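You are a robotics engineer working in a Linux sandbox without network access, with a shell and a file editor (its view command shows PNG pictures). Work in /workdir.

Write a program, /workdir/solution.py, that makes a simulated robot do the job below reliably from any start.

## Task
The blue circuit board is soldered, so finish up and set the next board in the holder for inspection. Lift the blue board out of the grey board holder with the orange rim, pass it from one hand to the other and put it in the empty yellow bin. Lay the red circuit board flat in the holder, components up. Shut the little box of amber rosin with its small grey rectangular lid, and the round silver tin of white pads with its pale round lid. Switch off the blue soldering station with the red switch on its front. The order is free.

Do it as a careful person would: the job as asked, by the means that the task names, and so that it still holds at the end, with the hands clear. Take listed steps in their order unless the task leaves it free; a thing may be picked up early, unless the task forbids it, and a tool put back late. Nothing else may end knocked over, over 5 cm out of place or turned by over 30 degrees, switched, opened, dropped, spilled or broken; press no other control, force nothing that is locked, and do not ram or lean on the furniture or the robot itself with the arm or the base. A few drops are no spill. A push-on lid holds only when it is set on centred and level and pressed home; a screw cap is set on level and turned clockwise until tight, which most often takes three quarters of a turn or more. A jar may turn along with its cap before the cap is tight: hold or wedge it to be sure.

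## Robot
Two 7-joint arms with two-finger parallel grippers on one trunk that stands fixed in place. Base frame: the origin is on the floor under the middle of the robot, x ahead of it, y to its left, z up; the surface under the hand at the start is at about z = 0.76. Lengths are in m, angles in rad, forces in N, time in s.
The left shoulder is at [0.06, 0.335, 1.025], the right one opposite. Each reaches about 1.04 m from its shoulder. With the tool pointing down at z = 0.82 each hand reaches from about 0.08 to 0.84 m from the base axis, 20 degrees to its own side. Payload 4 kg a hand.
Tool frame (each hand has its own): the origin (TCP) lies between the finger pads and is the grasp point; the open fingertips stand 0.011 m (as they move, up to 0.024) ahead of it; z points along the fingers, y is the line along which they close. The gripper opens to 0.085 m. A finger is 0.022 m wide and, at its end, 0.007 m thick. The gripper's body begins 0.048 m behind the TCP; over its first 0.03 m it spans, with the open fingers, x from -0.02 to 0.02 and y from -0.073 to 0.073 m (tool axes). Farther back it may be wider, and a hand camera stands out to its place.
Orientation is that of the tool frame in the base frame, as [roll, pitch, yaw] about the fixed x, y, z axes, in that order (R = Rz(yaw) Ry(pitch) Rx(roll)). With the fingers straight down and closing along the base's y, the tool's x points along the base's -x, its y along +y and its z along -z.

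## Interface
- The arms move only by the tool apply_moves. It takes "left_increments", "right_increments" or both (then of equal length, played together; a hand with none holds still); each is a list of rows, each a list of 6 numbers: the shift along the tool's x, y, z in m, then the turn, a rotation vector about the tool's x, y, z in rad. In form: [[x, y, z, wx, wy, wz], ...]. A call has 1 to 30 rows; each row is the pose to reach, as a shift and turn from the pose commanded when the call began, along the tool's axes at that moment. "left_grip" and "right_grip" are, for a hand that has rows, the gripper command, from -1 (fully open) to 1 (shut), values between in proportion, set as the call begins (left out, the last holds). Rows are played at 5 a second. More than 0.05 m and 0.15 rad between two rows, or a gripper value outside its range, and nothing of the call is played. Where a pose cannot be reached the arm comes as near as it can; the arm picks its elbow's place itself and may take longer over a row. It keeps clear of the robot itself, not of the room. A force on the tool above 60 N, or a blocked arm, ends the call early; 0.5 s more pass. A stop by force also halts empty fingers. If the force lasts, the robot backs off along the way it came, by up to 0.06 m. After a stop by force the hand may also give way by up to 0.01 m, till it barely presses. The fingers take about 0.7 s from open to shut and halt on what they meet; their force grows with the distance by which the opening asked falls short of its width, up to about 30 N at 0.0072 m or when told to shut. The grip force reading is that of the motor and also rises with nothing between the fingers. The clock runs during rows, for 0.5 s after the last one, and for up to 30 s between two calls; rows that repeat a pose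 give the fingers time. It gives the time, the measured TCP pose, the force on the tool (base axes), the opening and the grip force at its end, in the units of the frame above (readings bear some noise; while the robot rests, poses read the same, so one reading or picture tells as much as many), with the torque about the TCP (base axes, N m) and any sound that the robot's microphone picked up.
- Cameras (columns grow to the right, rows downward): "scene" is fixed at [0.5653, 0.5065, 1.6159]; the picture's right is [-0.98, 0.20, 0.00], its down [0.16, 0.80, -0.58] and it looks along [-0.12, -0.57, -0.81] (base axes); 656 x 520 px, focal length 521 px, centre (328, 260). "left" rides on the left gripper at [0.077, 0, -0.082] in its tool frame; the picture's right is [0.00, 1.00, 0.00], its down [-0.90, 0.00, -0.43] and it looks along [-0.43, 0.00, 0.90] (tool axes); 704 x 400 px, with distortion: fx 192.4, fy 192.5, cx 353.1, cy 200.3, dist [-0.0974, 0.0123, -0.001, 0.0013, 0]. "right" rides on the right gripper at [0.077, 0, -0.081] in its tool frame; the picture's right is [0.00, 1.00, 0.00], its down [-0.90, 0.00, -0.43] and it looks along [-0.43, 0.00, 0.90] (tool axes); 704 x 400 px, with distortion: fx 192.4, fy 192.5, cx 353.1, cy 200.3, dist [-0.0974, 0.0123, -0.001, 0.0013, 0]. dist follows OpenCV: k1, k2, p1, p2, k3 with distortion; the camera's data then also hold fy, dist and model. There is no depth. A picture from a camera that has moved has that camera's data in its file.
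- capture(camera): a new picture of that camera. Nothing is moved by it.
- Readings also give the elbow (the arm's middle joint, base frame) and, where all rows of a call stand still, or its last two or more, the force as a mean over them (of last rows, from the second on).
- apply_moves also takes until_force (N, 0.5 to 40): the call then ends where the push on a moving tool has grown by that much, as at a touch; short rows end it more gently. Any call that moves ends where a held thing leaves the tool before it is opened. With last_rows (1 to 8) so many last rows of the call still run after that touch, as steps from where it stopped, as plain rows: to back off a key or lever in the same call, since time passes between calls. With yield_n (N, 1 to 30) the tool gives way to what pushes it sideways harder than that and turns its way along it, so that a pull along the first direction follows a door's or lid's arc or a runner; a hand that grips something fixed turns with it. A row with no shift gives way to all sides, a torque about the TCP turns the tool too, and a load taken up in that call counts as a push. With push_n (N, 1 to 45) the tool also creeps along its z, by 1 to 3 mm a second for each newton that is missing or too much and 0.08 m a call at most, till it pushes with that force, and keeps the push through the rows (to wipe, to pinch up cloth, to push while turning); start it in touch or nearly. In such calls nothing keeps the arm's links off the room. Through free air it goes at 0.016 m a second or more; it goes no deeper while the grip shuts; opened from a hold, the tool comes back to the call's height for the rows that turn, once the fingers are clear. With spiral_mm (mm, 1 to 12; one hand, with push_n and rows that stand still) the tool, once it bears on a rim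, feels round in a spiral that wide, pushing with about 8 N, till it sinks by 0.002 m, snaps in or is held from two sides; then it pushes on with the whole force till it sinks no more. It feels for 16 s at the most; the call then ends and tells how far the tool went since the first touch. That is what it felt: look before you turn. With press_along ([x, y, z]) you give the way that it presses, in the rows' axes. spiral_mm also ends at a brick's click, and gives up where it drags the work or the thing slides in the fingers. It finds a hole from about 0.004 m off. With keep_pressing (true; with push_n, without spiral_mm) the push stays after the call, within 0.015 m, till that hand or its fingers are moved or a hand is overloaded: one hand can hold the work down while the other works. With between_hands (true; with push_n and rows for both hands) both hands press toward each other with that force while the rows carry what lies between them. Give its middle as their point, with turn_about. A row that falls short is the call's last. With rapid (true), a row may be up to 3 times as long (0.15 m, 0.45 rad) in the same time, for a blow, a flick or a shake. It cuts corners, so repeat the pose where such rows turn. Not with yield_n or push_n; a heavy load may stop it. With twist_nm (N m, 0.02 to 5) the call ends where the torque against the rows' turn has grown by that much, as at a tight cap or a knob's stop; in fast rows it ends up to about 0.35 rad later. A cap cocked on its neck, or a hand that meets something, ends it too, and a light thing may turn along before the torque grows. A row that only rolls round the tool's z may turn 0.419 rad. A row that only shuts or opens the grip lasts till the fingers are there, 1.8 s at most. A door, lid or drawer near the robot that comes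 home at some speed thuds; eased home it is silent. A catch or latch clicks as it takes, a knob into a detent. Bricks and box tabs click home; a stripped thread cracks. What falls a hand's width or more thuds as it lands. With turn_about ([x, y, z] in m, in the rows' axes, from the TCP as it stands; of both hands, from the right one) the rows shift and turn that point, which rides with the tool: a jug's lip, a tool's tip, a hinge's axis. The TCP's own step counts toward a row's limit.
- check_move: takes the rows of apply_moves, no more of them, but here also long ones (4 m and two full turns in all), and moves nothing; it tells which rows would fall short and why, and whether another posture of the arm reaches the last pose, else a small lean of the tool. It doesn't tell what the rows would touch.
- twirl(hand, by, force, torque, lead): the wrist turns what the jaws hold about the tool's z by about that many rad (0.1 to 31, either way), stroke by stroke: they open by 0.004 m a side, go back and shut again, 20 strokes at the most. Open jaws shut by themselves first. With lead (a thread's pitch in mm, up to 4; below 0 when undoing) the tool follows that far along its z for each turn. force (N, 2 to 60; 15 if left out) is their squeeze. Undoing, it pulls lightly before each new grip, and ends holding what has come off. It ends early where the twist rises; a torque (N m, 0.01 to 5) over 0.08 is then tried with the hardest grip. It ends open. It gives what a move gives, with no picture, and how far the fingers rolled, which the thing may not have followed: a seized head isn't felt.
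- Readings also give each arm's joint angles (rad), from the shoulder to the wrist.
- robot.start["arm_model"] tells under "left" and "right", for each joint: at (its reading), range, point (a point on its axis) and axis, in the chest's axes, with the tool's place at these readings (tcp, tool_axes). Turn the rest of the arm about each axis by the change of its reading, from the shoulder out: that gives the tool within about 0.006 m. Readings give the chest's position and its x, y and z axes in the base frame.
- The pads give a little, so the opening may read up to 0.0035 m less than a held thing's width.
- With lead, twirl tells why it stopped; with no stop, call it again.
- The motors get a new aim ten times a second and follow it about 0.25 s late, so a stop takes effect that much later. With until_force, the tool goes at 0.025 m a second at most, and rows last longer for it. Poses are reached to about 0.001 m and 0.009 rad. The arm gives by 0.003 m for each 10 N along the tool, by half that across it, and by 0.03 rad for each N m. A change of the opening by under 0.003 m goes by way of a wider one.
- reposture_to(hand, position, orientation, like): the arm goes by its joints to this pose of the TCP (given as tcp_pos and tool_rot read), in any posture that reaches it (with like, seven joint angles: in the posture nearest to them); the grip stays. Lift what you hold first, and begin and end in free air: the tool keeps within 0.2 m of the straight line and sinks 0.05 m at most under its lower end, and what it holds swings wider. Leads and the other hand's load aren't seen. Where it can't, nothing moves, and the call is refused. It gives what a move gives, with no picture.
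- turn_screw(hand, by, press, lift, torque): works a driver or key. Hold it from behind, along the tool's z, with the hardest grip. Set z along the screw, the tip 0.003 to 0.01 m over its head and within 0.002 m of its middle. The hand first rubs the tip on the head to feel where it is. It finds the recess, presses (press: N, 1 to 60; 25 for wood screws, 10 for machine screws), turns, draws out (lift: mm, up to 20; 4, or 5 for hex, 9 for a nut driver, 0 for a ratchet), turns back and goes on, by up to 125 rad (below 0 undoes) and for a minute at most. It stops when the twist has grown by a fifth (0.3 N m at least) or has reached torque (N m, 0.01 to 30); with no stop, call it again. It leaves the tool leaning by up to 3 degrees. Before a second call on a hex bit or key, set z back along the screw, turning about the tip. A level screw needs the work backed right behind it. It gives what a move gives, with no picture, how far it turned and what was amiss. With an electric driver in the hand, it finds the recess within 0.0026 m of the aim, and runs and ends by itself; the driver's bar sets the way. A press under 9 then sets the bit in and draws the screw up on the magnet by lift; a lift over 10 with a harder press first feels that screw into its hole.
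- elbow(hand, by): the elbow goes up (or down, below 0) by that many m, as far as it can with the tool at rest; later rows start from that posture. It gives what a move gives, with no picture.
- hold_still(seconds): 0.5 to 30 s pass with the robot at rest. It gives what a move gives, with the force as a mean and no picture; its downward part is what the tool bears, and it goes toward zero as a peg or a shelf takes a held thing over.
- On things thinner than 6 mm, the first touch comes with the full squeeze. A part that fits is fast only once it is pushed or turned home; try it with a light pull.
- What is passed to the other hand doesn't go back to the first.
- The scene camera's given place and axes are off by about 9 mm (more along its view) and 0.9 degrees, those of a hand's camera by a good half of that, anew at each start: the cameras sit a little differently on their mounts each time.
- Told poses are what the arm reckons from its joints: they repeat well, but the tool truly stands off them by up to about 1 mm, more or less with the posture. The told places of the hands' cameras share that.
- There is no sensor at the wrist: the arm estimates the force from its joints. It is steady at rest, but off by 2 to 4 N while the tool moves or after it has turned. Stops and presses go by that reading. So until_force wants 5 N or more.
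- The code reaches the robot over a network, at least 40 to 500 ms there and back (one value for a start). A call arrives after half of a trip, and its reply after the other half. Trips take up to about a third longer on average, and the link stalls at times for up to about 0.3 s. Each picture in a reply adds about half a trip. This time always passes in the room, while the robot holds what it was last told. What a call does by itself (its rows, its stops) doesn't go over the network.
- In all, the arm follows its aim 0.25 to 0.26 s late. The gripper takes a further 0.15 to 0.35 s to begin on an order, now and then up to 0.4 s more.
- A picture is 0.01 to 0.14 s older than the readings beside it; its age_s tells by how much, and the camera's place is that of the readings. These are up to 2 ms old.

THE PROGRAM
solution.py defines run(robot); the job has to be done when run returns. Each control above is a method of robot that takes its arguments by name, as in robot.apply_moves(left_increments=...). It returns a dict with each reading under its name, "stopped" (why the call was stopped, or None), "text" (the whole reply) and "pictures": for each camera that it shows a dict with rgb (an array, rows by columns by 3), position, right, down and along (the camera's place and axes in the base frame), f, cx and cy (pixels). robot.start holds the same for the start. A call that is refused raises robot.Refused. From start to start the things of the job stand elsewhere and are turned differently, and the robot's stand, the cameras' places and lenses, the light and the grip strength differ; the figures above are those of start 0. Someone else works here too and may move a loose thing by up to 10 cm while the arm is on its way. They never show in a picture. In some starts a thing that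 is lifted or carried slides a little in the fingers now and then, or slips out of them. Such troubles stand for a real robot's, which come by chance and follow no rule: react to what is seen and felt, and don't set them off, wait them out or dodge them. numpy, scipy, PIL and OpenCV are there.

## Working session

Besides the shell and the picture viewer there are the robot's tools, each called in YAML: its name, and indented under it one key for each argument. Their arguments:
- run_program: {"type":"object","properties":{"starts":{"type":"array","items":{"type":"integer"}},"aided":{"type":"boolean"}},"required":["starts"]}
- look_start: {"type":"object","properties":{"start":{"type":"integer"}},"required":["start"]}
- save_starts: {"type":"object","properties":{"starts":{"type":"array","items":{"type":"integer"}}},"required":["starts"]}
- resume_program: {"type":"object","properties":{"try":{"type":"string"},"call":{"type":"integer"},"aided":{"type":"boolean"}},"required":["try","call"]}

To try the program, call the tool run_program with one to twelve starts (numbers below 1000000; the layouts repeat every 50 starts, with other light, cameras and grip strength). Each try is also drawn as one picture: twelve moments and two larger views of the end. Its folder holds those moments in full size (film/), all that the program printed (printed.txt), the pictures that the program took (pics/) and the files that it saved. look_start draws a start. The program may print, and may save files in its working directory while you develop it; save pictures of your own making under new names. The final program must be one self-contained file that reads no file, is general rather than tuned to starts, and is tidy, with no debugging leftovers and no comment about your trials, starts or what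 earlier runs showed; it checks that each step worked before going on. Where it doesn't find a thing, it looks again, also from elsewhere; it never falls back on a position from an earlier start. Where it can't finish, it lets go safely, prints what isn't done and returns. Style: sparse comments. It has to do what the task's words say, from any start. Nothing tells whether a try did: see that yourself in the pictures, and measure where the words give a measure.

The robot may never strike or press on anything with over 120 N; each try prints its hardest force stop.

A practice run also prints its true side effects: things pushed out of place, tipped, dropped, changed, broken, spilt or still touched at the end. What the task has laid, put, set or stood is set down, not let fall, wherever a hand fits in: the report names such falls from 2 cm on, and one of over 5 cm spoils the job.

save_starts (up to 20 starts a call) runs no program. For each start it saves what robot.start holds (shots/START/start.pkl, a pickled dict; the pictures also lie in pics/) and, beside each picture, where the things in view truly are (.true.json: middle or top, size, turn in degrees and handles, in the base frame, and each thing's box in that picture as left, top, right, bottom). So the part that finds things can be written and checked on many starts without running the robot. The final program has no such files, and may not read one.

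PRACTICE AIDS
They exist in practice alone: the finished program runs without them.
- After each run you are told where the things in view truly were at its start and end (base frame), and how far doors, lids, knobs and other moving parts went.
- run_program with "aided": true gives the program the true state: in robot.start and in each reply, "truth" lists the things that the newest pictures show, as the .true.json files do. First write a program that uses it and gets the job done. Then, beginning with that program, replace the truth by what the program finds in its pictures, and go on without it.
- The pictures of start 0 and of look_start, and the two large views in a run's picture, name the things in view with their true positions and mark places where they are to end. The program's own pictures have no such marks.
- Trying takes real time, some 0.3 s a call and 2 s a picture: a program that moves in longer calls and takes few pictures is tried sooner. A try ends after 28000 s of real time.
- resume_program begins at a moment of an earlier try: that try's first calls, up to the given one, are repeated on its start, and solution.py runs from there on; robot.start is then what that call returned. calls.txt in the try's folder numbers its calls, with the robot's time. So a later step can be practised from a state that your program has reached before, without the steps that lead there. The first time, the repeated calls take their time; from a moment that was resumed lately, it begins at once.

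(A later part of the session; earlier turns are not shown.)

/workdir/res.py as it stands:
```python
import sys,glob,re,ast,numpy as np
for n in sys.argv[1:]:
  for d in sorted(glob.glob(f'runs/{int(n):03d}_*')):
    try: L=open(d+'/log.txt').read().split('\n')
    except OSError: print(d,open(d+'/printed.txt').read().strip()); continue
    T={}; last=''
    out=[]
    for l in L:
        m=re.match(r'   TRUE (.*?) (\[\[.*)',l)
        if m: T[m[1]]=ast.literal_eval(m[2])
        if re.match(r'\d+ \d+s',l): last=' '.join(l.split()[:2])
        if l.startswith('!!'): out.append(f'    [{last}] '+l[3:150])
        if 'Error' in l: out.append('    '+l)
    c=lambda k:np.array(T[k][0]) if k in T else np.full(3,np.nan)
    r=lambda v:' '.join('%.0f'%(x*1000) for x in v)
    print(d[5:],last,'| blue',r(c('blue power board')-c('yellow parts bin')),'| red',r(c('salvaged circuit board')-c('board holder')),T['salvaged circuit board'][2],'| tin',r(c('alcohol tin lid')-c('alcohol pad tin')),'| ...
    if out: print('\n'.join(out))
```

run_program:
  starts: [80,109,62,121,53,74,60,76]
  aided: true

```text
start 80: the program ran to its end; ended at 1423 s after 831 calls; force stops 0; side effects: none; picture: runs/038_start80/film.png
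truly, at the start (base frame, m): blue power board middle [0.63, 0.12, 0.779], turned -90.0 degrees; yellow parts bin middle [0.441, 0.295, 0.79], turned -12.0 degrees; salvaged circuit board middle [0.483, -0.038, 0.765], turned 6.0 degrees; board holder bed top [0.63, 0.12, 0.774], turned -90.0 degrees; rosin box middle [0.95, -0.241, 0.766], turned 59.0 degrees; alcohol pad tin middle [0.345, 0.003, 0.771], turned -158.0 degrees; soldering station switch middle [0.793, 0.134, 0.803], turned to 12.0 degrees (shut -12.0, open 12.0); battery lock slider middle [0.359, -0.181, 0.791], slid to 0.0 (shut 0.0, open 0.003); laptop fan wheel middle [0.399, -0.204, 0.785], turned to 0.0 degrees (shut 0.0, open 360.0); drive caddy middle [0.516, -0.244, 0.785], turned -96.0 degrees; card reader middle [0.576, -0.14, 0.764], turned 77.0 degrees; memory module middle [0.404, -0.341, 0.786], turned -96.0 degrees; memory module middle [0.394, -0.34, 0.782], turned -96.0 degrees; laptop lid middle [0.434, -0.334, 0.764], turned to -0.0 degrees (shut 0.0, open 130.0); laptop middle [0.433, -0.334, 0.78], turned -96.0 degrees; rechargeable cell middle [0.628, 0.331, 0.767], turned -113.0 degrees
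truly, at the end (base frame, m): blue power board middle [0.439, 0.294, 0.769], turned 170.0 degrees; yellow parts bin middle [0.441, 0.295, 0.79], turned -12.0 degrees; salvaged circuit board middle [0.63, 0.117, 0.779], turned -90.0 degrees; board holder bed top [0.63, 0.12, 0.774], turned -90.0 degrees; rosin box middle [0.751, -0.208, 0.766], turned 0.0 degrees; alcohol pad tin middle [0.347, 0.004, 0.771], turned -157.0 degrees; soldering station switch middle [0.793, 0.134, 0.801], turned to -12.0 degrees (shut -12.0, open 12.0); memory module middle [0.404, -0.341, 0.786], turned -96.0 degrees; memory module middle [0.394, -0.34, 0.782], turned -96.0 degrees; laptop middle [0.433, -0.334, 0.78], turned -96.0 degrees; solder reel middle [0.5, 0.513, 0.793], turned -90.0 degrees; pad enter key middle [0.382, 0.6, 0.777], slid to -0.0 (shut 0.0, open 0.003); pad plus key middle [0.42, 0.6, 0.778], slid to -0.0 (shut 0.0, open 0.003); laptop lid middle [0.434, -0.334, 0.764], turned to -0.0 degrees (shut 0.0, open 130.0); pad zero key middle [0.373, 0.648, 0.776], slid to -0.0 (shut 0.0, open 0.003); mouse main button middle [0.592, -0.449, 0.779], slid to -0.0 (shut 0.0, open 0.001)
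truly, parts that move: soldering station switch turns from -12 (shut) to 12 (open) degrees: 12 at the start, -12 to 12 on the way, -12 at the end; battery lock slider slides from 0 (shut) to 3 (open) mm: 0 at the start, 0 to 0 on the way, 0 at the end; laptop fan wheel turns from 0 (shut) to 360 (open) degrees: 0 at the start, 0 to 0 on the way, 0 at the end; laptop lid turns from 0 (shut) to 130 (open) degrees: -0 at the start, -0 to -0 on the way, -0 at the end; mouse main button slides from 0 (shut) to 1 (open) mm: -0 at the start, -0 to -0 on the way, -0 at the end; mouse menu button slides from 0 (shut) to 1 (open) mm: -0 at the start, -0 to -0 on the way, -0 at the end; pad enter key slides from 0 (shut) to 3 (open) mm: -0 at the start, -0 to -0 on the way, -0 at the end; pad plus key slides from 0 (shut) to 3 (open) mm: -0 at the start, -0 to -0 on the way, -0 at the end

start 109: the program ran to its end; ended at 1767 s after 827 calls; force stops 0; side effects: rosin box was pushed out of place; picture: runs/038_start109/film.png
truly, at the start (base frame, m): blue power board middle [0.53, 0.12, 0.779], turned -90.0 degrees; yellow parts bin middle [0.34, 0.255, 0.79], turned 98.0 degrees; salvaged circuit board middle [0.392, 0.002, 0.765], turned -30.0 degrees; board holder bed top [0.53, 0.12, 0.774], turned -90.0 degrees; rosin box middle [0.847, -0.298, 0.766], turned -97.0 degrees; alcohol pad tin middle [0.385, 0.093, 0.771], turned -75.0 degrees; soldering station switch middle [0.693, 0.134, 0.803], turned to 12.0 degrees (shut -12.0, open 12.0); soldering iron middle [0.656, 0.29, 0.803], turned -90.0 degrees; rechargeable cell middle [0.528, 0.331, 0.767], turned -113.0 degrees; iron cord middle [0.57, 0.245, 0.771]; drive caddy middle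 [0.417, -0.244, 0.785], turned -96.0 degrees; rechargeable cell middle [0.516, 0.364, 0.767], turned -82.0 degrees; ashtray collar middle [0.67, -0.311, 0.847], turned -102.0 degrees; rosin box lid middle [0.54, -0.23, 0.762], turned -90.0 degrees; card reader middle [0.476, -0.14, 0.764], turned 77.0 degrees; monitor panel middle [0.746, -0.343, 0.95], turned to -0.0 degrees (shut 0.0, open 15.0)
truly, at the end (base frame, m): blue power board middle [0.34, 0.258, 0.769], turned 98.0 degrees; yellow parts bin middle [0.34, 0.255, 0.79], turned 98.0 degrees; salvaged circuit board middle [0.53, 0.12, 0.779], turned -90.0 degrees; board holder bed top [0.53, 0.12, 0.774], turned -90.0 degrees; rosin box middle [0.723, -0.132, 0.766], turned -63.0 degrees; alcohol pad tin middle [0.385, 0.093, 0.771], turned -75.0 degrees; soldering station switch middle [0.693, 0.134, 0.801], turned to -11.9 degrees (shut -12.0, open 12.0); solder reel middle [0.4, 0.514, 0.793], turned -90.0 degrees; laptop middle [0.333, -0.334, 0.78], turned -96.0 degrees; mouse main button middle [0.492, -0.449, 0.779], slid to -0.0 (shut 0.0, open 0.001); memory module middle [0.304, -0.341, 0.786], turned -96.0 degrees; memory module middle [0.294, -0.34, 0.782], turned -96.0 degrees; computer mouse middle [0.499, -0.478, 0.774], turned -102.0 degrees; mouse menu button middle [0.517, -0.454, 0.779], slid to -0.0 (shut 0.0, open 0.001); laptop lid middle [0.334, -0.334, 0.764], turned to -0.0 degrees (shut 0.0, open 130.0); blue memory bundle middle [0.506, -0.588, 0.785], turned -114.0 degrees
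truly, parts that move: soldering station switch turns from -12 (shut) to 12 (open) degrees: 12 at the start, -12 to 12 on the way, -11.9 at the end; monitor panel turns from 0 (shut) to 15 (open) degrees: -0 at the start, -0 to -0 on the way, -0 at the end; mouse main button slides from 0 (shut) to 1 (open) mm: -0 at the start, -0 to -0 on the way, -0 at the end; laptop lid turns from 0 (shut) to 130 (open) degrees: -0 at the start, -0 to -0 on the way, -0 at the end; mouse wheel turns from 0 (shut) to 360 (open) degrees: 0 at the start, 0 to 0 on the way, 0 at the end; mouse menu button slides from 0 (shut) to 1 (open) mm: -0 at the start, -0 to -0 on the way, -0 at the end; pad minus key slides from 0 (shut) to 3 (open) mm: -0 at the start, -0 to -0 on the way, -0 at the end; laptop fan wheel turns from 0 (shut) to 360 (open) degrees: 0 at the start, 0 to 0 on the way, 0 at the end

start 62: the program ran to its end; ended at 860 s after 469 calls; force stops 0; side effects: none; picture: runs/038_start62/film.png
truly, at the start (base frame, m): blue power board middle [0.53, 0.12, 0.779], turned -90.0 degrees; yellow parts bin middle [0.271, 0.319, 0.79], turned -29.0 degrees; salvaged circuit board middle [0.388, -0.047, 0.765], turned 127.0 degrees; board holder bed top [0.53, 0.12, 0.774], turned -90.0 degrees; rosin box middle [0.814, -0.181, 0.766], turned 102.0 degrees; alcohol pad tin middle [0.265, 0.041, 0.771], turned 48.0 degrees; soldering station switch middle [0.693, 0.134, 0.803], turned to 12.0 degrees (shut -12.0, open 12.0); card reader middle [0.476, -0.14, 0.764], turned 77.0 degrees; soldering iron middle [0.656, 0.29, 0.803], turned -90.0 degrees; iron cord middle [0.57, 0.245, 0.771]; rosin box lid middle [0.54, -0.23, 0.762], turned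 -90.0 degrees; drive caddy middle [0.416, -0.244, 0.785], turned -96.0 degrees; ashtray collar middle [0.67, -0.311, 0.847], turned -102.0 degrees; screw carton lid middle [0.649, -0.12, 0.777], turned -98.0 degrees; rechargeable cell middle [0.528, 0.331, 0.767], turned -113.0 degrees; board holder middle [0.53, 0.12, 0.77], turned -90.0 degrees
truly, at the end (base frame, m): blue power board middle [0.274, 0.315, 0.769], turned -30.0 degrees; yellow parts bin middle [0.271, 0.319, 0.79], turned -29.0 degrees; salvaged circuit board middle [0.53, 0.119, 0.779], turned 90.0 degrees; board holder bed top [0.53, 0.12, 0.774], turned -90.0 degrees; rosin box middle [0.655, -0.21, 0.766], turned -179.0 degrees; alcohol pad tin middle [0.265, 0.041, 0.771], turned 48.0 degrees; soldering station switch middle [0.693, 0.134, 0.801], turned to -12.0 degrees (shut -12.0, open 12.0); solder reel middle [0.4, 0.513, 0.793], turned -90.0 degrees; laptop middle [0.333, -0.334, 0.78], turned -96.0 degrees; mouse main button middle [0.492, -0.449, 0.779], slid to -0.0 (shut 0.0, open 0.001); memory module middle [0.304, -0.341, 0.786], turned -96.0 degrees; pad minus key middle [0.349, 0.6, 0.778], slid to -0.0 (shut 0.0, open 0.003); memory module middle [0.294, -0.34, 0.782], turned -96.0 degrees; computer mouse middle [0.499, -0.478, 0.774], turned -102.0 degrees; mouse menu button middle [0.517, -0.454, 0.779], slid to -0.0 (shut 0.0, open 0.001); pad plus key middle [0.32, 0.6, 0.778], slid to -0.0 (shut 0.0, open 0.003)
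truly, parts that move: soldering station switch turns from -12 (shut) to 12 (open) degrees: 12 at the start, -12 to 12 on the way, -12 at the end; monitor panel turns from 0 (shut) to 15 (open) degrees: -0 at the start, -0 to -0 on the way, -0 at the end; laptop lid turns from 0 (shut) to 130 (open) degrees: -0 at the start, -0 to -0 on the way, -0 at the end; mouse main button slides from 0 (shut) to 1 (open) mm: -0 at the start, -0 to -0 on the way, -0 at the end; mouse wheel turns from 0 (shut) to 360 (open) degrees: 0 at the start, 0 to 0 on the way, 0 at the end; mouse menu button slides from 0 (shut) to 1 (open) mm: -0 at the start, -0 to -0 on the way, -0 at the end; pad minus key slides from 0 (shut) to 3 (open) mm: -0 at the start, -0 to -0 on the way, -0 at the end; pad plus key slides from 0 (shut) to 3 (open) mm: -0 at the start, -0 to -0 on the way, -0 at the end

start 121: the program ran to its end; ended at 1094 s after 580 calls; force stops 0; side effects: none; picture: runs/038_start121/film.png
truly, at the start (base frame, m): blue power board middle [0.53, 0.12, 0.779], turned -90.0 degrees; yellow parts bin middle [0.279, 0.343, 0.79], turned 59.0 degrees; salvaged circuit board middle [0.399, -0.013, 0.765], turned 70.0 degrees; board holder bed top [0.53, 0.12, 0.774], turned -90.0 degrees; rosin box middle [0.84, -0.307, 0.766], turned -26.0 degrees; alcohol pad tin middle [0.265, -0.023, 0.771], turned 54.0 degrees; soldering station switch middle [0.693, 0.134, 0.803], turned to 12.0 degrees (shut -12.0, open 12.0); soldering iron middle [0.656, 0.29, 0.803], turned -90.0 degrees; iron cord middle [0.57, 0.245, 0.771]; rechargeable cell middle [0.528, 0.331, 0.767], turned -113.0 degrees; board holder middle [0.53, 0.12, 0.77], turned -90.0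 degrees; rechargeable cell middle [0.516, 0.364, 0.767], turned -82.0 degrees; paste spreader middle [0.61, 0.18, 0.764], turned -82.0 degrees; drive caddy middle [0.416, -0.244, 0.785], turned -96.0 degrees; iron heat dial middle [0.683, 0.174, 0.8], turned to -120.0 degrees (shut -120.0, open 120.0); card reader middle [0.476, -0.14, 0.764], turned 77.0 degrees
truly, at the end (base frame, m): blue power board middle [0.281, 0.344, 0.769], turned 59.0 degrees; yellow parts bin middle [0.279, 0.343, 0.79], turned 59.0 degrees; salvaged circuit board middle [0.53, 0.12, 0.779], turned 90.0 degrees; board holder bed top [0.53, 0.12, 0.774], turned -90.0 degrees; rosin box middle [0.642, -0.216, 0.766], turned 0.0 degrees; alcohol pad tin middle [0.265, -0.023, 0.771], turned 54.0 degrees; soldering station switch middle [0.693, 0.134, 0.801], turned to -12.0 degrees (shut -12.0, open 12.0); solder reel middle [0.4, 0.513, 0.793], turned -90.0 degrees; laptop middle [0.333, -0.334, 0.78], turned -96.0 degrees; mouse main button middle [0.492, -0.449, 0.779], slid to -0.0 (shut 0.0, open 0.001); memory module middle [0.304, -0.341, 0.786], turned -96.0 degrees; pad minus key middle [0.349, 0.6, 0.778], slid to -0.0 (shut 0.0, open 0.003); memory module middle [0.294, -0.34, 0.782], turned -96.0 degrees; computer mouse middle [0.499, -0.478, 0.774], turned -102.0 degrees; mouse menu button middle [0.517, -0.454, 0.779], slid to -0.0 (shut 0.0, open 0.001); pad plus key middle [0.32, 0.6, 0.778], slid to -0.0 (shut 0.0, open 0.003)
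truly, parts that move: soldering station switch turns from -12 (shut) to 12 (open) degrees: 12 at the start, -12 to 12 on the way, -12 at the end; iron heat dial turns from -120 (shut) to 120 (open) degrees: -120 at the start, -120 to -120 on the way, -120 at the end; laptop fan wheel turns from 0 (shut) to 360 (open) degrees: 0 at the start, 0 to 0 on the way, 0 at the end; laptop lid turns from 0 (shut) to 130 (open) degrees: -0 at the start, -0 to -0 on the way, -0 at the end; mouse main button slides from 0 (shut) to 1 (open) mm: -0 at the start, -0 to -0 on the way, -0 at the end; mouse menu button slides from 0 (shut) to 1 (open) mm: -0 at the start, -0 to -0 on the way, -0 at the end; pad minus key slides from 0 (shut) to 3 (open) mm: -0 at the start, -0 to -0 on the way, -0 at the end; pad plus key slides from 0 (shut) to 3 (open) mm: -0 at the start, -0 to -0 on the way, -0 at the end

start 53: the program ran to its end; ended at 528 s after 315 calls; force stops 0; side effects: none; picture: runs/038_start53/film.png
truly, at the start (base frame, m): blue power board middle [0.58, 0.12, 0.779], turned -90.0 degrees; yellow parts bin middle [0.394, 0.326, 0.79], turned 175.0 degrees; salvaged circuit board middle [0.379, 0.033, 0.765], turned -77.0 degrees; board holder bed top [0.58, 0.12, 0.774], turned -90.0 degrees; rosin box middle [0.638, -0.089, 0.766], turned 88.0 degrees; alcohol pad tin middle [0.405, 0.155, 0.771], turned 124.0 degrees; soldering station switch middle [0.743, 0.134, 0.803], turned to 12.0 degrees (shut -12.0, open 12.0); rechargeable cell middle [0.566, 0.364, 0.767], turned -82.0 degrees; rechargeable cell middle [0.578, 0.331, 0.767], turned -113.0 degrees; solder reel middle [0.45, 0.513, 0.793], turned -90.0 degrees; iron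 cord middle [0.62, 0.245, 0.771]; soldering iron middle [0.706, 0.29, 0.803], turned -90.0 degrees; hard drive middle [0.568, 0.446, 0.764], turned -11.0 degrees; board holder middle [0.58, 0.12, 0.77], turned -90.0 degrees; card reader middle [0.526, -0.14, 0.764], turned 77.0 degrees; laptop fan wheel middle [0.349, -0.204, 0.785], turned to 0.0 degrees (shut 0.0, open 360.0)
truly, at the end (base frame, m): blue power board middle [0.393, 0.328, 0.769], turned 87.0 degrees; yellow parts bin middle [0.394, 0.326, 0.79], turned 175.0 degrees; salvaged circuit board middle [0.58, 0.12, 0.779], turned -90.0 degrees; board holder bed top [0.58, 0.12, 0.774], turned -90.0 degrees; rosin box middle [0.64, -0.088, 0.766], turned 88.0 degrees; alcohol pad tin middle [0.405, 0.155, 0.771], turned 124.0 degrees; soldering station switch middle [0.743, 0.134, 0.801], turned to -12.0 degrees (shut -12.0, open 12.0); solder reel middle [0.45, 0.513, 0.793], turned -90.0 degrees; memory module middle [0.354, -0.341, 0.786], turned -96.0 degrees; laptop middle [0.383, -0.334, 0.78], turned -96.0 degrees; memory module middle [0.344, -0.34, 0.782], turned -96.0 degrees; pad plus key middle [0.37, 0.6, 0.778], slid to -0.0 (shut 0.0, open 0.003); pad minus key middle [0.399, 0.6, 0.778], slid to -0.0 (shut 0.0, open 0.003); pad enter key middle [0.332, 0.6, 0.777], slid to -0.0 (shut 0.0, open 0.003); laptop lid middle [0.384, -0.334, 0.764], turned to -0.0 degrees (shut 0.0, open 130.0); pad six key middle [0.361, 0.619, 0.777], slid to -0.0 (shut 0.0, open 0.003)
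truly, parts that move: soldering station switch turns from -12 (shut) to 12 (open) degrees: 12 at the start, -12 to 12 on the way, -12 at the end; laptop fan wheel turns from 0 (shut) to 360 (open) degrees: 0 at the start, 0 to 0 on the way, 0 at the end; battery lock slider slides from 0 (shut) to 3 (open) mm: 0 at the start, 0 to 0 on the way, 0 at the end; laptop lid turns from 0 (shut) to 130 (open) degrees: -0 at the start, -0 to -0 on the way, -0 at the end; mouse main button slides from 0 (shut) to 1 (open) mm: -0 at the start, -0 to -0 on the way, -0 at the end; mouse menu button slides from 0 (shut) to 1 (open) mm: -0 at the start, -0 to -0 on the way, -0 at the end; pad plus key slides from 0 (shut) to 3 (open) mm: -0 at the start, -0 to -0 on the way, -0 at the end; pad minus key slides from 0 (shut) to 3 (open) mm: -0 at the start, -0 to -0 on the way, -0 at the end

start 74: the program ran to its end; ended at 608 s after 375 calls; force stops 0; side effects: none; picture: runs/038_start74/film.png
truly, at the start (base frame, m): blue power board middle [0.53, 0.12, 0.779], turned -90.0 degrees; yellow parts bin middle [0.327, 0.328, 0.79], turned -57.0 degrees; salvaged circuit board middle [0.412, 0.011, 0.765], turned 175.0 degrees; board holder bed top [0.53, 0.12, 0.774], turned -90.0 degrees; rosin box middle [0.767, -0.121, 0.766], turned -165.0 degrees; alcohol pad tin middle [0.401, 0.14, 0.771], turned 57.0 degrees; soldering station switch middle [0.693, 0.134, 0.803], turned to 12.0 degrees (shut -12.0, open 12.0); card reader middle [0.476, -0.14, 0.764], turned 77.0 degrees; drive caddy middle [0.416, -0.244, 0.785], turned -96.0 degrees; laptop fan wheel middle [0.299, -0.204, 0.785], turned to 0.0 degrees (shut 0.0, open 360.0); rechargeable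 cell middle [0.528, 0.331, 0.767], turned -113.0 degrees; rechargeable cell middle [0.516, 0.364, 0.767], turned -82.0 degrees; soldering iron middle [0.656, 0.29, 0.803], turned -90.0 degrees; rosin box lid middle [0.54, -0.23, 0.762], turned -90.0 degrees; battery lock slider middle [0.259, -0.181, 0.791], slid to 0.0 (shut 0.0, open 0.003); iron cord middle [0.57, 0.245, 0.771]
truly, at the end (base frame, m): blue power board middle [0.328, 0.327, 0.769], turned -56.0 degrees; yellow parts bin middle [0.327, 0.328, 0.79], turned -57.0 degrees; salvaged circuit board middle [0.53, 0.12, 0.779], turned 90.0 degrees; board holder bed top [0.53, 0.12, 0.774], turned -90.0 degrees; rosin box middle [0.65, -0.209, 0.766], turned -179.0 degrees; alcohol pad tin middle [0.401, 0.14, 0.771], turned 57.0 degrees; soldering station switch middle [0.693, 0.134, 0.801], turned to -12.0 degrees (shut -12.0, open 12.0); solder reel middle [0.4, 0.513, 0.793], turned -90.0 degrees; laptop middle [0.333, -0.334, 0.78], turned -96.0 degrees; mouse main button middle [0.492, -0.449, 0.779], slid to -0.0 (shut 0.0, open 0.001); memory module middle [0.304, -0.341, 0.786], turned -96.0 degrees; memory module middle [0.294, -0.34, 0.782], turned -96.0 degrees; computer mouse middle [0.499, -0.478, 0.774], turned -102.0 degrees; mouse menu button middle [0.517, -0.454, 0.779], slid to -0.0 (shut 0.0, open 0.001); laptop lid middle [0.334, -0.334, 0.764], turned to -0.0 degrees (shut 0.0, open 130.0); blue memory bundle middle [0.506, -0.589, 0.785], turned -114.0 degrees
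truly, parts that move: soldering station switch turns from -12 (shut) to 12 (open) degrees: 12 at the start, -12 to 12 on the way, -12 at the end; laptop fan wheel turns from 0 (shut) to 360 (open) degrees: 0 at the start, 0 to 0 on the way, 0 at the end; battery lock slider slides from 0 (shut) to 3 (open) mm: 0 at the start, 0 to 0 on the way, 0 at the end; laptop lid turns from 0 (shut) to 130 (open) degrees: -0 at the start, -0 to -0 on the way, -0 at the end; mouse main button slides from 0 (shut) to 1 (open) mm: -0 at the start, -0 to -0 on the way, -0 at the end; mouse menu button slides from 0 (shut) to 1 (open) mm: -0 at the start, -0 to -0 on the way, -0 at the end; pad minus key slides from 0 (shut) to 3 (open) mm: -0 at the start, -0 to -0 on the way, -0 at the end; pad plus key slides from 0 (shut) to 3 (open) mm: -0 at the start, -0 to -0 on the way, -0 at the end

start 60: the program ran to its end; ended at 542 s after 315 calls; force stops 0; side effects: none; picture: runs/038_start60/film.png
truly, at the start (base frame, m): blue power board middle [0.58, 0.12, 0.779], turned -90.0 degrees; yellow parts bin middle [0.379, 0.31, 0.79], turned 6.0 degrees; salvaged circuit board middle [0.382, 0.001, 0.765], turned 8.0 degrees; board holder bed top [0.58, 0.12, 0.774], turned -90.0 degrees; rosin box middle [0.583, -0.142, 0.766], turned -163.0 degrees; alcohol pad tin middle [0.285, 0.026, 0.771], turned -57.0 degrees; soldering station switch middle [0.743, 0.134, 0.803], turned to 12.0 degrees (shut -12.0, open 12.0); iron cord middle [0.62, 0.245, 0.771]; board holder middle [0.58, 0.12, 0.77], turned -90.0 degrees; soldering iron middle [0.706, 0.29, 0.803], turned -90.0 degrees; rechargeable cell middle [0.578, 0.331, 0.767], turned -113.0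 degrees; dust brush middle [0.524, 0.058, 0.765], turned 90.0 degrees; rechargeable cell middle [0.566, 0.364, 0.767], turned -82.0 degrees; drive caddy middle [0.466, -0.244, 0.785], turned -96.0 degrees; laptop fan wheel middle [0.349, -0.204, 0.785], turned to 0.0 degrees (shut 0.0, open 360.0); paste spreader middle [0.66, 0.18, 0.764], turned -82.0 degrees
truly, at the end (base frame, m): blue power board middle [0.379, 0.312, 0.769], turned 97.0 degrees; yellow parts bin middle [0.379, 0.31, 0.79], turned 6.0 degrees; salvaged circuit board middle [0.58, 0.116, 0.779], turned 90.0 degrees; board holder bed top [0.58, 0.12, 0.774], turned -90.0 degrees; rosin box middle [0.585, -0.141, 0.766], turned -163.0 degrees; alcohol pad tin middle [0.285, 0.025, 0.771], turned -57.0 degrees; soldering station switch middle [0.743, 0.134, 0.801], turned to -12.0 degrees (shut -12.0, open 12.0); solder reel middle [0.45, 0.513, 0.793], turned -90.0 degrees; memory module middle [0.354, -0.341, 0.786], turned -96.0 degrees; laptop middle [0.383, -0.334, 0.78], turned -96.0 degrees; memory module middle [0.344, -0.34, 0.782], turned -96.0 degrees; pad plus key middle [0.37, 0.6, 0.778], slid to -0.0 (shut 0.0, open 0.003); pad minus key middle [0.399, 0.6, 0.778], slid to -0.0 (shut 0.0, open 0.003); pad enter key middle [0.332, 0.6, 0.777], slid to -0.0 (shut 0.0, open 0.003); laptop lid middle [0.384, -0.334, 0.764], turned to -0.0 degrees (shut 0.0, open 130.0); pad six key middle [0.361, 0.619, 0.777], slid to -0.0 (shut 0.0, open 0.003)
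truly, parts that move: soldering station switch turns from -12 (shut) to 12 (open) degrees: 12 at the start, -12 to 12 on the way, -12 at the end; laptop fan wheel turns from 0 (shut) to 360 (open) degrees: 0 at the start, 0 to 0 on the way, 0 at the end; battery lock slider slides from 0 (shut) to 3 (open) mm: 0 at the start, 0 to 0 on the way, 0 at the end; laptop lid turns from 0 (shut) to 130 (open) degrees: -0 at the start, -0 to -0 on the way, -0 at the end; mouse main button slides from 0 (shut) to 1 (open) mm: -0 at the start, -0 to -0 on the way, -0 at the end; mouse menu button slides from 0 (shut) to 1 (open) mm: -0 at the start, -0 to -0 on the way, -0 at the end; pad plus key slides from 0 (shut) to 3 (open) mm: -0 at the start, -0 to -0 on the way, -0 at the end; pad minus key slides from 0 (shut) to 3 (open) mm: -0 at the start, -0 to -0 on the way, -0 at the end

start 76: the program ran to its end; ended at 597 s after 387 calls; force stops 0; side effects: none; picture: runs/038_start76/film.png
truly, at the start (base frame, m): blue power board middle [0.58, 0.07, 0.779], turned -90.0 degrees; yellow parts bin middle [0.434, 0.314, 0.79], turned -179.0 degrees; salvaged circuit board middle [0.452, -0.096, 0.765], turned -22.0 degrees; board holder bed top [0.58, 0.07, 0.774], turned -90.0 degrees; rosin box middle [0.814, -0.239, 0.766], turned -33.0 degrees; alcohol pad tin middle [0.303, -0.037, 0.771], turned -107.0 degrees; soldering station switch middle [0.743, 0.084, 0.803], turned to 12.0 degrees (shut -12.0, open 12.0); laptop fan wheel middle [0.349, -0.254, 0.785], turned to 0.0 degrees (shut 0.0, open 360.0); battery lock slider middle [0.309, -0.231, 0.791], slid to 0.0 (shut 0.0, open 0.003); drive caddy middle [0.467, -0.294, 0.785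], turned -96.0 degrees; alcohol tin lid middle [0.32, 0.07, 0.761], turned -90.0 degrees; dust brush middle [0.524, 0.009, 0.765], turned 90.0 degrees; board holder middle [0.58, 0.07, 0.77], turned -90.0 degrees; card reader middle [0.526, -0.19, 0.764], turned 77.0 degrees; iron cord middle [0.62, 0.195, 0.771]; memory module middle [0.354, -0.391, 0.786], turned -96.0 degrees
truly, at the end (base frame, m): blue power board middle [0.434, 0.316, 0.769], turned 92.0 degrees; yellow parts bin middle [0.434, 0.314, 0.79], turned -179.0 degrees; salvaged circuit board middle [0.58, 0.067, 0.779], turned 90.0 degrees; board holder bed top [0.58, 0.07, 0.774], turned -90.0 degrees; rosin box middle [0.7, -0.255, 0.766], turned 1.0 degrees; alcohol pad tin middle [0.303, -0.037, 0.771], turned -107.0 degrees; soldering station switch middle [0.743, 0.084, 0.801], turned to -12.0 degrees (shut -12.0, open 12.0); memory module middle [0.354, -0.391, 0.786], turned -96.0 degrees; laptop middle [0.383, -0.384, 0.78], turned -96.0 degrees; memory module middle [0.344, -0.39, 0.782], turned -96.0 degrees; solder reel middle [0.45, 0.464, 0.793], turned -90.0 degrees; pad plus key middle [0.37, 0.55, 0.778], slid to -0.0 (shut 0.0, open 0.003); pad minus key middle [0.399, 0.55, 0.778], slid to -0.0 (shut 0.0, open 0.003); pad enter key middle [0.332, 0.55, 0.777], slid to -0.0 (shut 0.0, open 0.003); pad six key middle [0.36, 0.569, 0.777], slid to -0.0 (shut 0.0, open 0.003); pad nine key middle [0.38, 0.569, 0.778], slid to -0.0 (shut 0.0, open 0.003)
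truly, parts that move: soldering station switch turns from -12 (shut) to 12 (open) degrees: 12 at the start, -12 to 12 on the way, -12 at the end; laptop fan wheel turns from 0 (shut) to 360 (open) degrees: 0 at the start, 0 to 0 on the way, 0 at the end; battery lock slider slides from 0 (shut) to 3 (open) mm: 0 at the start, 0 to 0 on the way, 0 at the end; laptop lid turns from 0 (shut) to 130 (open) degrees: -0 at the start, -0 to -0 on the way, -0 at the end; mouse main button slides from 0 (shut) to 1 (open) mm: -0 at the start, -0 to -0 on the way, -0 at the end; mouse menu button slides from 0 (shut) to 1 (open) mm: -0 at the start, -0 to -0 on the way, -0 at the end; pad minus key slides from 0 (shut) to 3 (open) mm: -0 at the start, -0 to -0 on the way, -0 at the end; pad plus key slides from 0 (shut) to 3 (open) mm: -0 at the start, -0 to -0 on the way, -0 at the end
```

```bash
cd /workdir && python3 res.py 038 | uniq -f2 | cut -c1-140; cat runs/038_start109/printed.txt | cut -c1-160 | tail -40
```

```text
038_start109 827 1767s | blue 0 3 -21 | red 0 0 9 0 | tin 0 0 14 | rosin -183 -98 -4 | sw -11.9
    [116 233s] shut the tin: the fingers missed the tin lid
    [531 1120s] shut the rosin box: the right hand did not arrive (out of reach)
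    [795 1700s] NOT DONE: shut the rosin box
038_start121 580 1094s | blue 2 1 -21 | red 0 0 9 0 | tin 0 0 14 | rosin 0 0 9 | sw -12.0
038_start53 315 528s | blue -1 2 -21 | red 0 0 9 0 | tin 0 0 14 | rosin 0 0 9 | sw -12.0
038_start60 315 542s | blue 0 2 -21 | red 0 -4 9 0 | tin 0 0 14 | rosin 0 0 9 | sw -12.0
038_start62 469 860s | blue 3 -4 -21 | red 0 -1 9 0 | tin 0 0 14 | rosin 0 0 9 | sw -12.0
038_start74 375 608s | blue 1 -1 -21 | red 0 0 9 0 | tin 0 0 14 | rosin 0 0 9 | sw -12.0
    [265 428s] lay the red board in the holder: the red board still rests on the rim
038_start76 387 597s | blue 0 2 -21 | red 0 -3 9 0 | tin 0 0 14 | rosin 0 0 9 | sw -12.0
    [230 363s] lay the red board in the holder: the left hand was stopped: stopped (left hand): the held thing left the tool; the commanded 
    [279 429s] lay the red board in the holder: the red board still rests on the rim
    [360 562s] shut the rosin box: the rosin box is no longer where it was
038_start80 831 1423s | blue -2 -1 -21 | red 0 -3 9 0 | tin -72 -1 30 | rosin 0 0 9 | sw -12.0
    [122 208s] shut the tin: the left hand did not arrive (stopped in row 2 (left hand): the held thing left the tool; the commanded pose is
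    [153 255s] shut the tin: the fingers missed the tin lid
    [313 458s] NOT DONE: shut the tin
    [336 494s] put the blue board in the bin: the right hand was stopped: stopped (right hand): the held thing left the tool; the commanded 
    [552 848s] shut the rosin box: the right hand did not arrive (out of reach)
shut the tin: the fingers missed the tin lid
shut the rosin box: the right hand did not arrive (out of reach)
shut the rosin box: the right hand did not arrive (out of reach)
shut the rosin box: the right hand did not arrive (out of reach)
shut the rosin box: the right hand did not arrive (out of reach)
shut the rosin box: the right hand did not arrive (out of reach)
shut the rosin box: the right hand did not arrive (out of reach)
shut the rosin box: the right hand did not arrive (out of reach)
shut the rosin box: the right hand did not arrive (out of reach)
shut the rosin box: the right hand did not arrive (out of reach)
shut the rosin box: the right hand did not arrive (out of reach)
shut the rosin box: the right hand did not arrive (out of reach)
shut the rosin box: the right hand did not arrive (out of reach)
NOT DONE: shut the rosin box
                                                                                                                                                                
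```

```bash
cd /workdir && cat lg.sh; sh lg.sh runs/038_start80 112 175 190 2>/dev/null | head -120
```

```text
# lg.sh run from to
awk -v a=$2 -v b=$3 '{ if ($1 ~ /^[0-9]+$/) n=$1; if (n>=a && n<=b) print }' runs/$1/log.txt | grep -v " PIC \| r glide<\|reposture<swing" | sed -E -e 's/stopped in row/STOP/' -e 's/\((left|right) hand\)://' -e 's/the force on the tool changed by as much as was asked.*/touch/' -e 's/(<[a-z_]+<[a-z_]+)<[a-z_<]+/\1/' -e 's/-?3\.14 //' -e 's/truetilt/tt/' | cut -c1-${4:-170}
```

```bash
cd /workdir && sh lg.sh 038_start80 112 185 190 | head -120
```

```text
112 196s l move<settle<pick 369.9 119.8 787.4 | -0.00 0.00 F 0.6 -0.1 2.9 w 72.8 q 0.6 0.6 -0.0 2.1 0.0 0.5 -0.6
113 198s l feel<pick<shut 370.3 119.6 775.4 | -0.00 0.00 F 0.1 -0.7 -0.6 w 72.8 q 0.6 0.6 -0.0 2.1 0.0 0.4 -0.6 STOP 8  touch
114 199s l move<pick<shut 370.3 119.8 778.6 | 0.00 0.00 F 0.1 -1.8 -0.7 w 72.8 q 0.6 0.6 -0.0 2.1 0.0 0.5 -0.6
115 201s l grip<pick<shut 370.6 119.1 779.0 | 0.00 0.00 F -0.5 -0.8 1.2 w 62.9 q 0.6 0.6 -0.0 2.1 0.0 0.5 -0.6
116 202s l move<pick<shut 370.1 119.6 790.8 | 0.00 0.00 F 0.4 -0.2 -1.1 w 62.9 q 0.6 0.6 -0.0 2.1 0.0 0.5 -0.6
117 203s l move<carry<shut 370.4 119.3 819.1 | 0.00 0.00 F 0.9 -1.5 -0.1 w 62.9 q 0.6 0.5 -0.0 2.1 0.0 0.6 -0.6
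120 207s l move<carry<shut 275.2 2.6 818.7 | 0.00 0.00 F 1.2 -0.8 -1.4 w 62.9 q 1.0 0.5 0.0 2.0 -0.0 0.6 -1.0
  ## slid [-0.  0.  0.] [0.  0.8 0. ]
  ## held tin lid 274.9 2.3 799.9 yaw -0.1 tilt 0.1 ERR -0.1 -0.7 0.4 yaw 0.0 tt 0 shares []
  ## fit:confirm tin 344.7 2.6 760.0 yaw 0.0 tilt 0.0 ERR -0.3 -0.4 0.5 yaw 0.0 tt 0 shares [1.0]
122 208s l move<carry<shut 275.2 2.6 818.7 | 0.00 0.00 F 1.1 -0.9 -1.4 w 25.6 q 1.0 0.5 0.0 2.0 -0.0 0.6 -1.0 heard: thud, thud STOP 2  the held thing left the tool; the commanded pose is no
!! shut the tin: the left hand did not arrive (STOP 2  the held thing left the tool; the commanded pose is now the measured one)
123 210s l rise<park<use 275.0 2.4 960.2 | 0.00 0.00 F 0.0 -0.2 0.0 w 0.0 q 1.0 0.3 0.0 1.8 -0.0 1.0 -1.0
132 229s r move<travel<inspect 263.1 -25.3 889.8 | 0.00 2.74 F -0.8 0.3 -1.2 w 85.1 q 1.0 0.3 0.0 2.0 -0.0 0.8 1.8
135 232s r move<travel<inspect 286.2 30.0 889.6 | 0.00 2.74 F 0.0 0.3 1.2 w 85.1 q 1.0 0.5 0.0 1.8 -0.0 0.9 1.7
  ## rec tin lid 346.8 3.1 776.2 yaw 14.0 tilt 0.8 ERR 71.7 0.1 -23.3 yaw 0.0 tt 0 shares [0.51, 0.25, 0.18, 0.18, 0.16, 1.0, 0.18, 0.15]
138 235s r move<travel<inspect 335.3 -25.3 889.9 | 0.00 2.74 F -1.1 2.4 0.5 w 85.1 q 0.8 0.4 -0.0 1.9 0.0 0.8 1.9
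141 238s r move<travel<inspect 358.2 30.5 890.2 | 0.00 2.74 F 0.7 0.8 0.2 w 85.1 q 0.9 0.5 -0.0 1.7 0.0 0.9 1.8
  ## rec tin lid 345.4 3.3 777.8 yaw -15.3 tilt 0.5 ERR 70.4 0.3 -21.7 yaw 0.0 tt 0 shares [0.49, 0.16, 0.12, 0.11, 1.0, 0.17, 0.12, 0.12]
146 245s r move<travel<pick 345.3 2.9 826.6 | 0.01 -2.62 F -2.3 0.1 0.7 w 73.2 q 0.8 0.6 -0.0 1.9 0.0 0.7 2.8
  ## fit:pick tin lid 345.3 4.0 777.8 yaw -29.2 tilt 0.5 ERR 70.3 1.0 -21.7 yaw 0.0 tt 0 shares [1.0]
  ## fit:pick tin lid 345.2 3.5 778.1 yaw -30.9 tilt 0.5 ERR 70.2 0.5 -21.4 yaw 0.0 tt 0 shares [0.98]
148 246s r move<settle<pick 345.5 3.1 805.4 | 0.01 -2.89 F -2.7 0.7 1.8 w 73.2 q 0.9 0.6 0.0 1.9 -0.0 0.6 2.5
149 248s r settle<pick<shut 344.8 3.7 805.4 | 0.01 -2.89 F -2.5 0.8 1.3 w 73.2 q 0.9 0.6 0.0 1.9 -0.0 0.6 2.5
150 250s r feel<pick<shut 344.2 3.2 789.7 | 0.01 -2.89 F 0.8 -1.0 1.2 w 73.2 q 0.9 0.7 0.0 1.9 -0.0 0.6 2.5
151 251s r move<pick<shut 344.8 3.7 796.2 | 0.01 -2.89 F 1.3 -1.6 -0.6 w 73.2 q 0.9 0.6 0.0 1.9 -0.0 0.6 2.5
152 253s r grip<pick<shut 344.9 3.5 796.3 | 0.01 -2.90 F 2.1 -1.4 -0.2 w 59.3 q 0.9 0.6 0.0 1.9 -0.0 0.6 2.5
153 255s r grip<pick<shut 344.9 3.5 796.3 | 0.01 -2.90 F 1.8 -1.4 -0.2 w 73.2 q 0.9 0.6 0.0 1.9 -0.0 0.6 2.5
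!! shut the tin: the fingers missed the tin lid
154 256s r rise<travel<inspect 344.7 3.1 890.1 | 0.01 -2.90 F 1.3 0.0 -0.5 w 73.2 q 0.9 0.5 0.0 1.8 -0.0 0.9 2.5
156 259s r move<travel<inspect 352.9 -25.8 890.0 | 0.00 -2.90 F 1.1 0.8 -0.8 w 85.1 q 0.8 0.5 -0.0 1.8 0.0 0.9 2.6
159 261s r move<travel<inspect 337.7 32.4 890.0 | 0.00 -2.90 F 0.8 -1.3 -0.9 w 85.1 q 0.9 0.5 -0.0 1.7 0.0 0.9 2.5
  ## rec tin lid 344.9 4.3 778.7 yaw -15.7 tilt 0.6 ERR 69.8 1.3 -20.8 yaw 0.0 tt 0 shares [0.57, 0.24, 0.27, 0.16, 0.25, 1.0, 0.39, 0.17]
165 271s r move<travel<pick 344.9 3.9 826.6 | 0.01 1.69 F 2.7 0.3 -1.4 w 73.2 q 0.9 0.6 -0.0 1.8 0.0 0.7 0.8
  ## fit:pick tin lid 345.1 4.2 778.7 yaw -32.4 tilt 0.6 ERR 70.1 1.2 -20.8 yaw 0.0 tt 0 shares [1.0]
  ## fit:pick tin lid 344.7 4.2 778.7 yaw -34.3 tilt 0.6 ERR 69.7 1.2 -20.8 yaw 0.0 tt 0 shares [1.0]
167 272s r move<settle<pick 344.8 3.8 805.7 | 0.01 1.37 F 4.9 0.9 -1.6 w 73.2 q 0.9 0.6 0.1 1.9 -0.1 0.7 0.6
168 274s r settle<pick<shut 344.3 4.5 806.0 | 0.01 1.36 F 4.0 1.1 -2.2 w 73.2 q 0.9 0.6 0.1 1.9 -0.1 0.7 0.6
169 276s r feel<pick<shut 344.4 4.5 789.6 | 0.01 1.36 F 0.2 -0.8 0.8 w 73.2 q 0.9 0.7 0.1 1.9 -0.1 0.6 0.6
170 277s r move<pick<shut 344.2 4.5 797.1 | 0.01 1.36 F -0.3 -0.4 -1.3 w 73.2 q 0.9 0.6 0.1 1.9 -0.1 0.6 0.6
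171 279s r grip<pick<shut 344.1 4.6 797.4 | 0.01 1.36 F -0.4 -0.8 1.4 w 59.7 q 0.9 0.6 0.1 1.9 -0.1 0.6 0.6
172 281s r grip<pick<shut 344.1 4.6 797.4 | 0.01 1.36 F 0.0 -0.4 -1.0 w 73.5 q 0.9 0.6 0.1 1.9 -0.1 0.6 0.6
!! shut the tin: the fingers missed the tin lid
173 282s r rise<travel<inspect 344.3 4.6 890.0 | 0.01 1.36 F 0.0 -0.7 -0.4 w 73.5 q 0.9 0.5 0.1 1.8 -0.1 0.9 0.5
175 284s r move<travel<inspect 315.7 9.7 890.0 | 0.00 1.36 F 1.8 0.2 -0.4 w 85.1 q 0.9 0.5 -0.0 1.8 0.0 0.9 0.4
178 287s r move<travel<inspect 374.1 -2.1 889.9 | 0.00 1.36 F -2.2 -0.1 -0.5 w 85.1 q 0.8 0.5 -0.0 1.7 0.0 0.9 0.6
  ## rec tin lid 344.8 4.4 778.4 yaw 16.0 tilt 0.2 ERR 69.8 1.4 -21.1 yaw 0.0 tt 0 shares [0.49, 0.17, 0.16, 0.28, 0.12, 1.0, 0.2, 0.36]
181 290s r move<travel<pick 344.4 3.5 826.3 | -0.00 1.46 F 0.6 -0.3 1.7 w 73.2 q 0.8 0.6 -0.0 1.8 0.0 0.7 0.6
  ## fit:pick tin lid 345.7 4.3 778.2 yaw 5.7 tilt 0.2 ERR 70.7 1.3 -21.3 yaw 0.0 tt 0 shares [0.63]
  ## fit:pick tin lid 344.8 4.2 778.1 yaw -0.9 tilt 0.2 ERR 69.8 1.2 -21.4 yaw 0.0 tt 0 shares [1.0]
183 291s r move<settle<pick 344.7 3.8 805.6 | -0.00 1.17 F 0.1 -0.3 0.2 w 73.2 q 0.9 0.6 0.0 1.9 -0.0 0.6 0.3
184 294s r feel<pick<shut 344.5 3.7 789.5 | -0.00 1.17 F 0.4 0.1 0.4 w 73.2 q 0.9 0.7 0.0 1.9 -0.0 0.6 0.3
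185 294s r move<pick<shut 344.7 3.4 796.7 | -0.00 1.17 F 0.2 0.7 -1.7 w 73.2 q 0.9 0.6 0.0 1.9 -0.0 0.6 0.3
```

```bash
cd /workdir && cat pic.py | head -30; python3 pic.py runs/038_start80 121 133 136 139 2>&1 | tail -3 || true; ls runs/038_start80/pics | sed -n 1,5p
```

```text
exec(open('/workdir/dev/off.py').read())
S={s['n']:s for s in pickle.load(open(f'/workdir/runs/{sys.argv[1]}/shots.pkl','rb'))}
g=lambda im:255*(np.clip(im,0,255)/255)**.65
show([g(cv2.imdecode(S[int(n)]['rgb'],1)) if n[0]!='f' else cv2.resize(cv2.imread(glob.glob(f'/workdir/runs/{sys.argv[1]}/film/{int(n[1:]):02d}_*')[0])[...,::-1],(600,450)) for n in sys.argv[2:]],2,'a')
    S={s['n']:s for s in pickle.load(open(f'/workdir/runs/{sys.argv[1]}/shots.pkl','rb'))}
                                     ~~~~^^^^^^^^^^^^^^^^^^^^^^^^^^^^^^^^^^^^^^^^^^^^^^^
FileNotFoundError: [Errno 2] No such file or directory: '/workdir/runs/runs/038_start80/shots.pkl'
000_left.json
000_left.png
000_right.json
000_right.png
000_scene.json
```

```bash
cd /workdir && grep " PIC " runs/038_start80/log.txt | awk '$1>=118 && $1<=145' | cut -c1-80; ls runs/038_start80/film; python3 pic.py 038_start80 121 133 136 139 f3 f11
```

```text
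121 PIC left look<confirm<shut<shut_tin
133 PIC right look<inspect<locate<pick<shut
136 PIC right look<inspect<locate<pick<shut
139 PIC right look<inspect<locate<pick<shut
142 PIC right look<inspect<locate<pick<shut
00_0s.png
01_35s.png
02_84s.png
03_125s.png
04_234s.png
05_324s.png
06_501s.png
07_689s.png
08_853s.png
09_1001s.png
10_1234s.png
11_1423s.png
```

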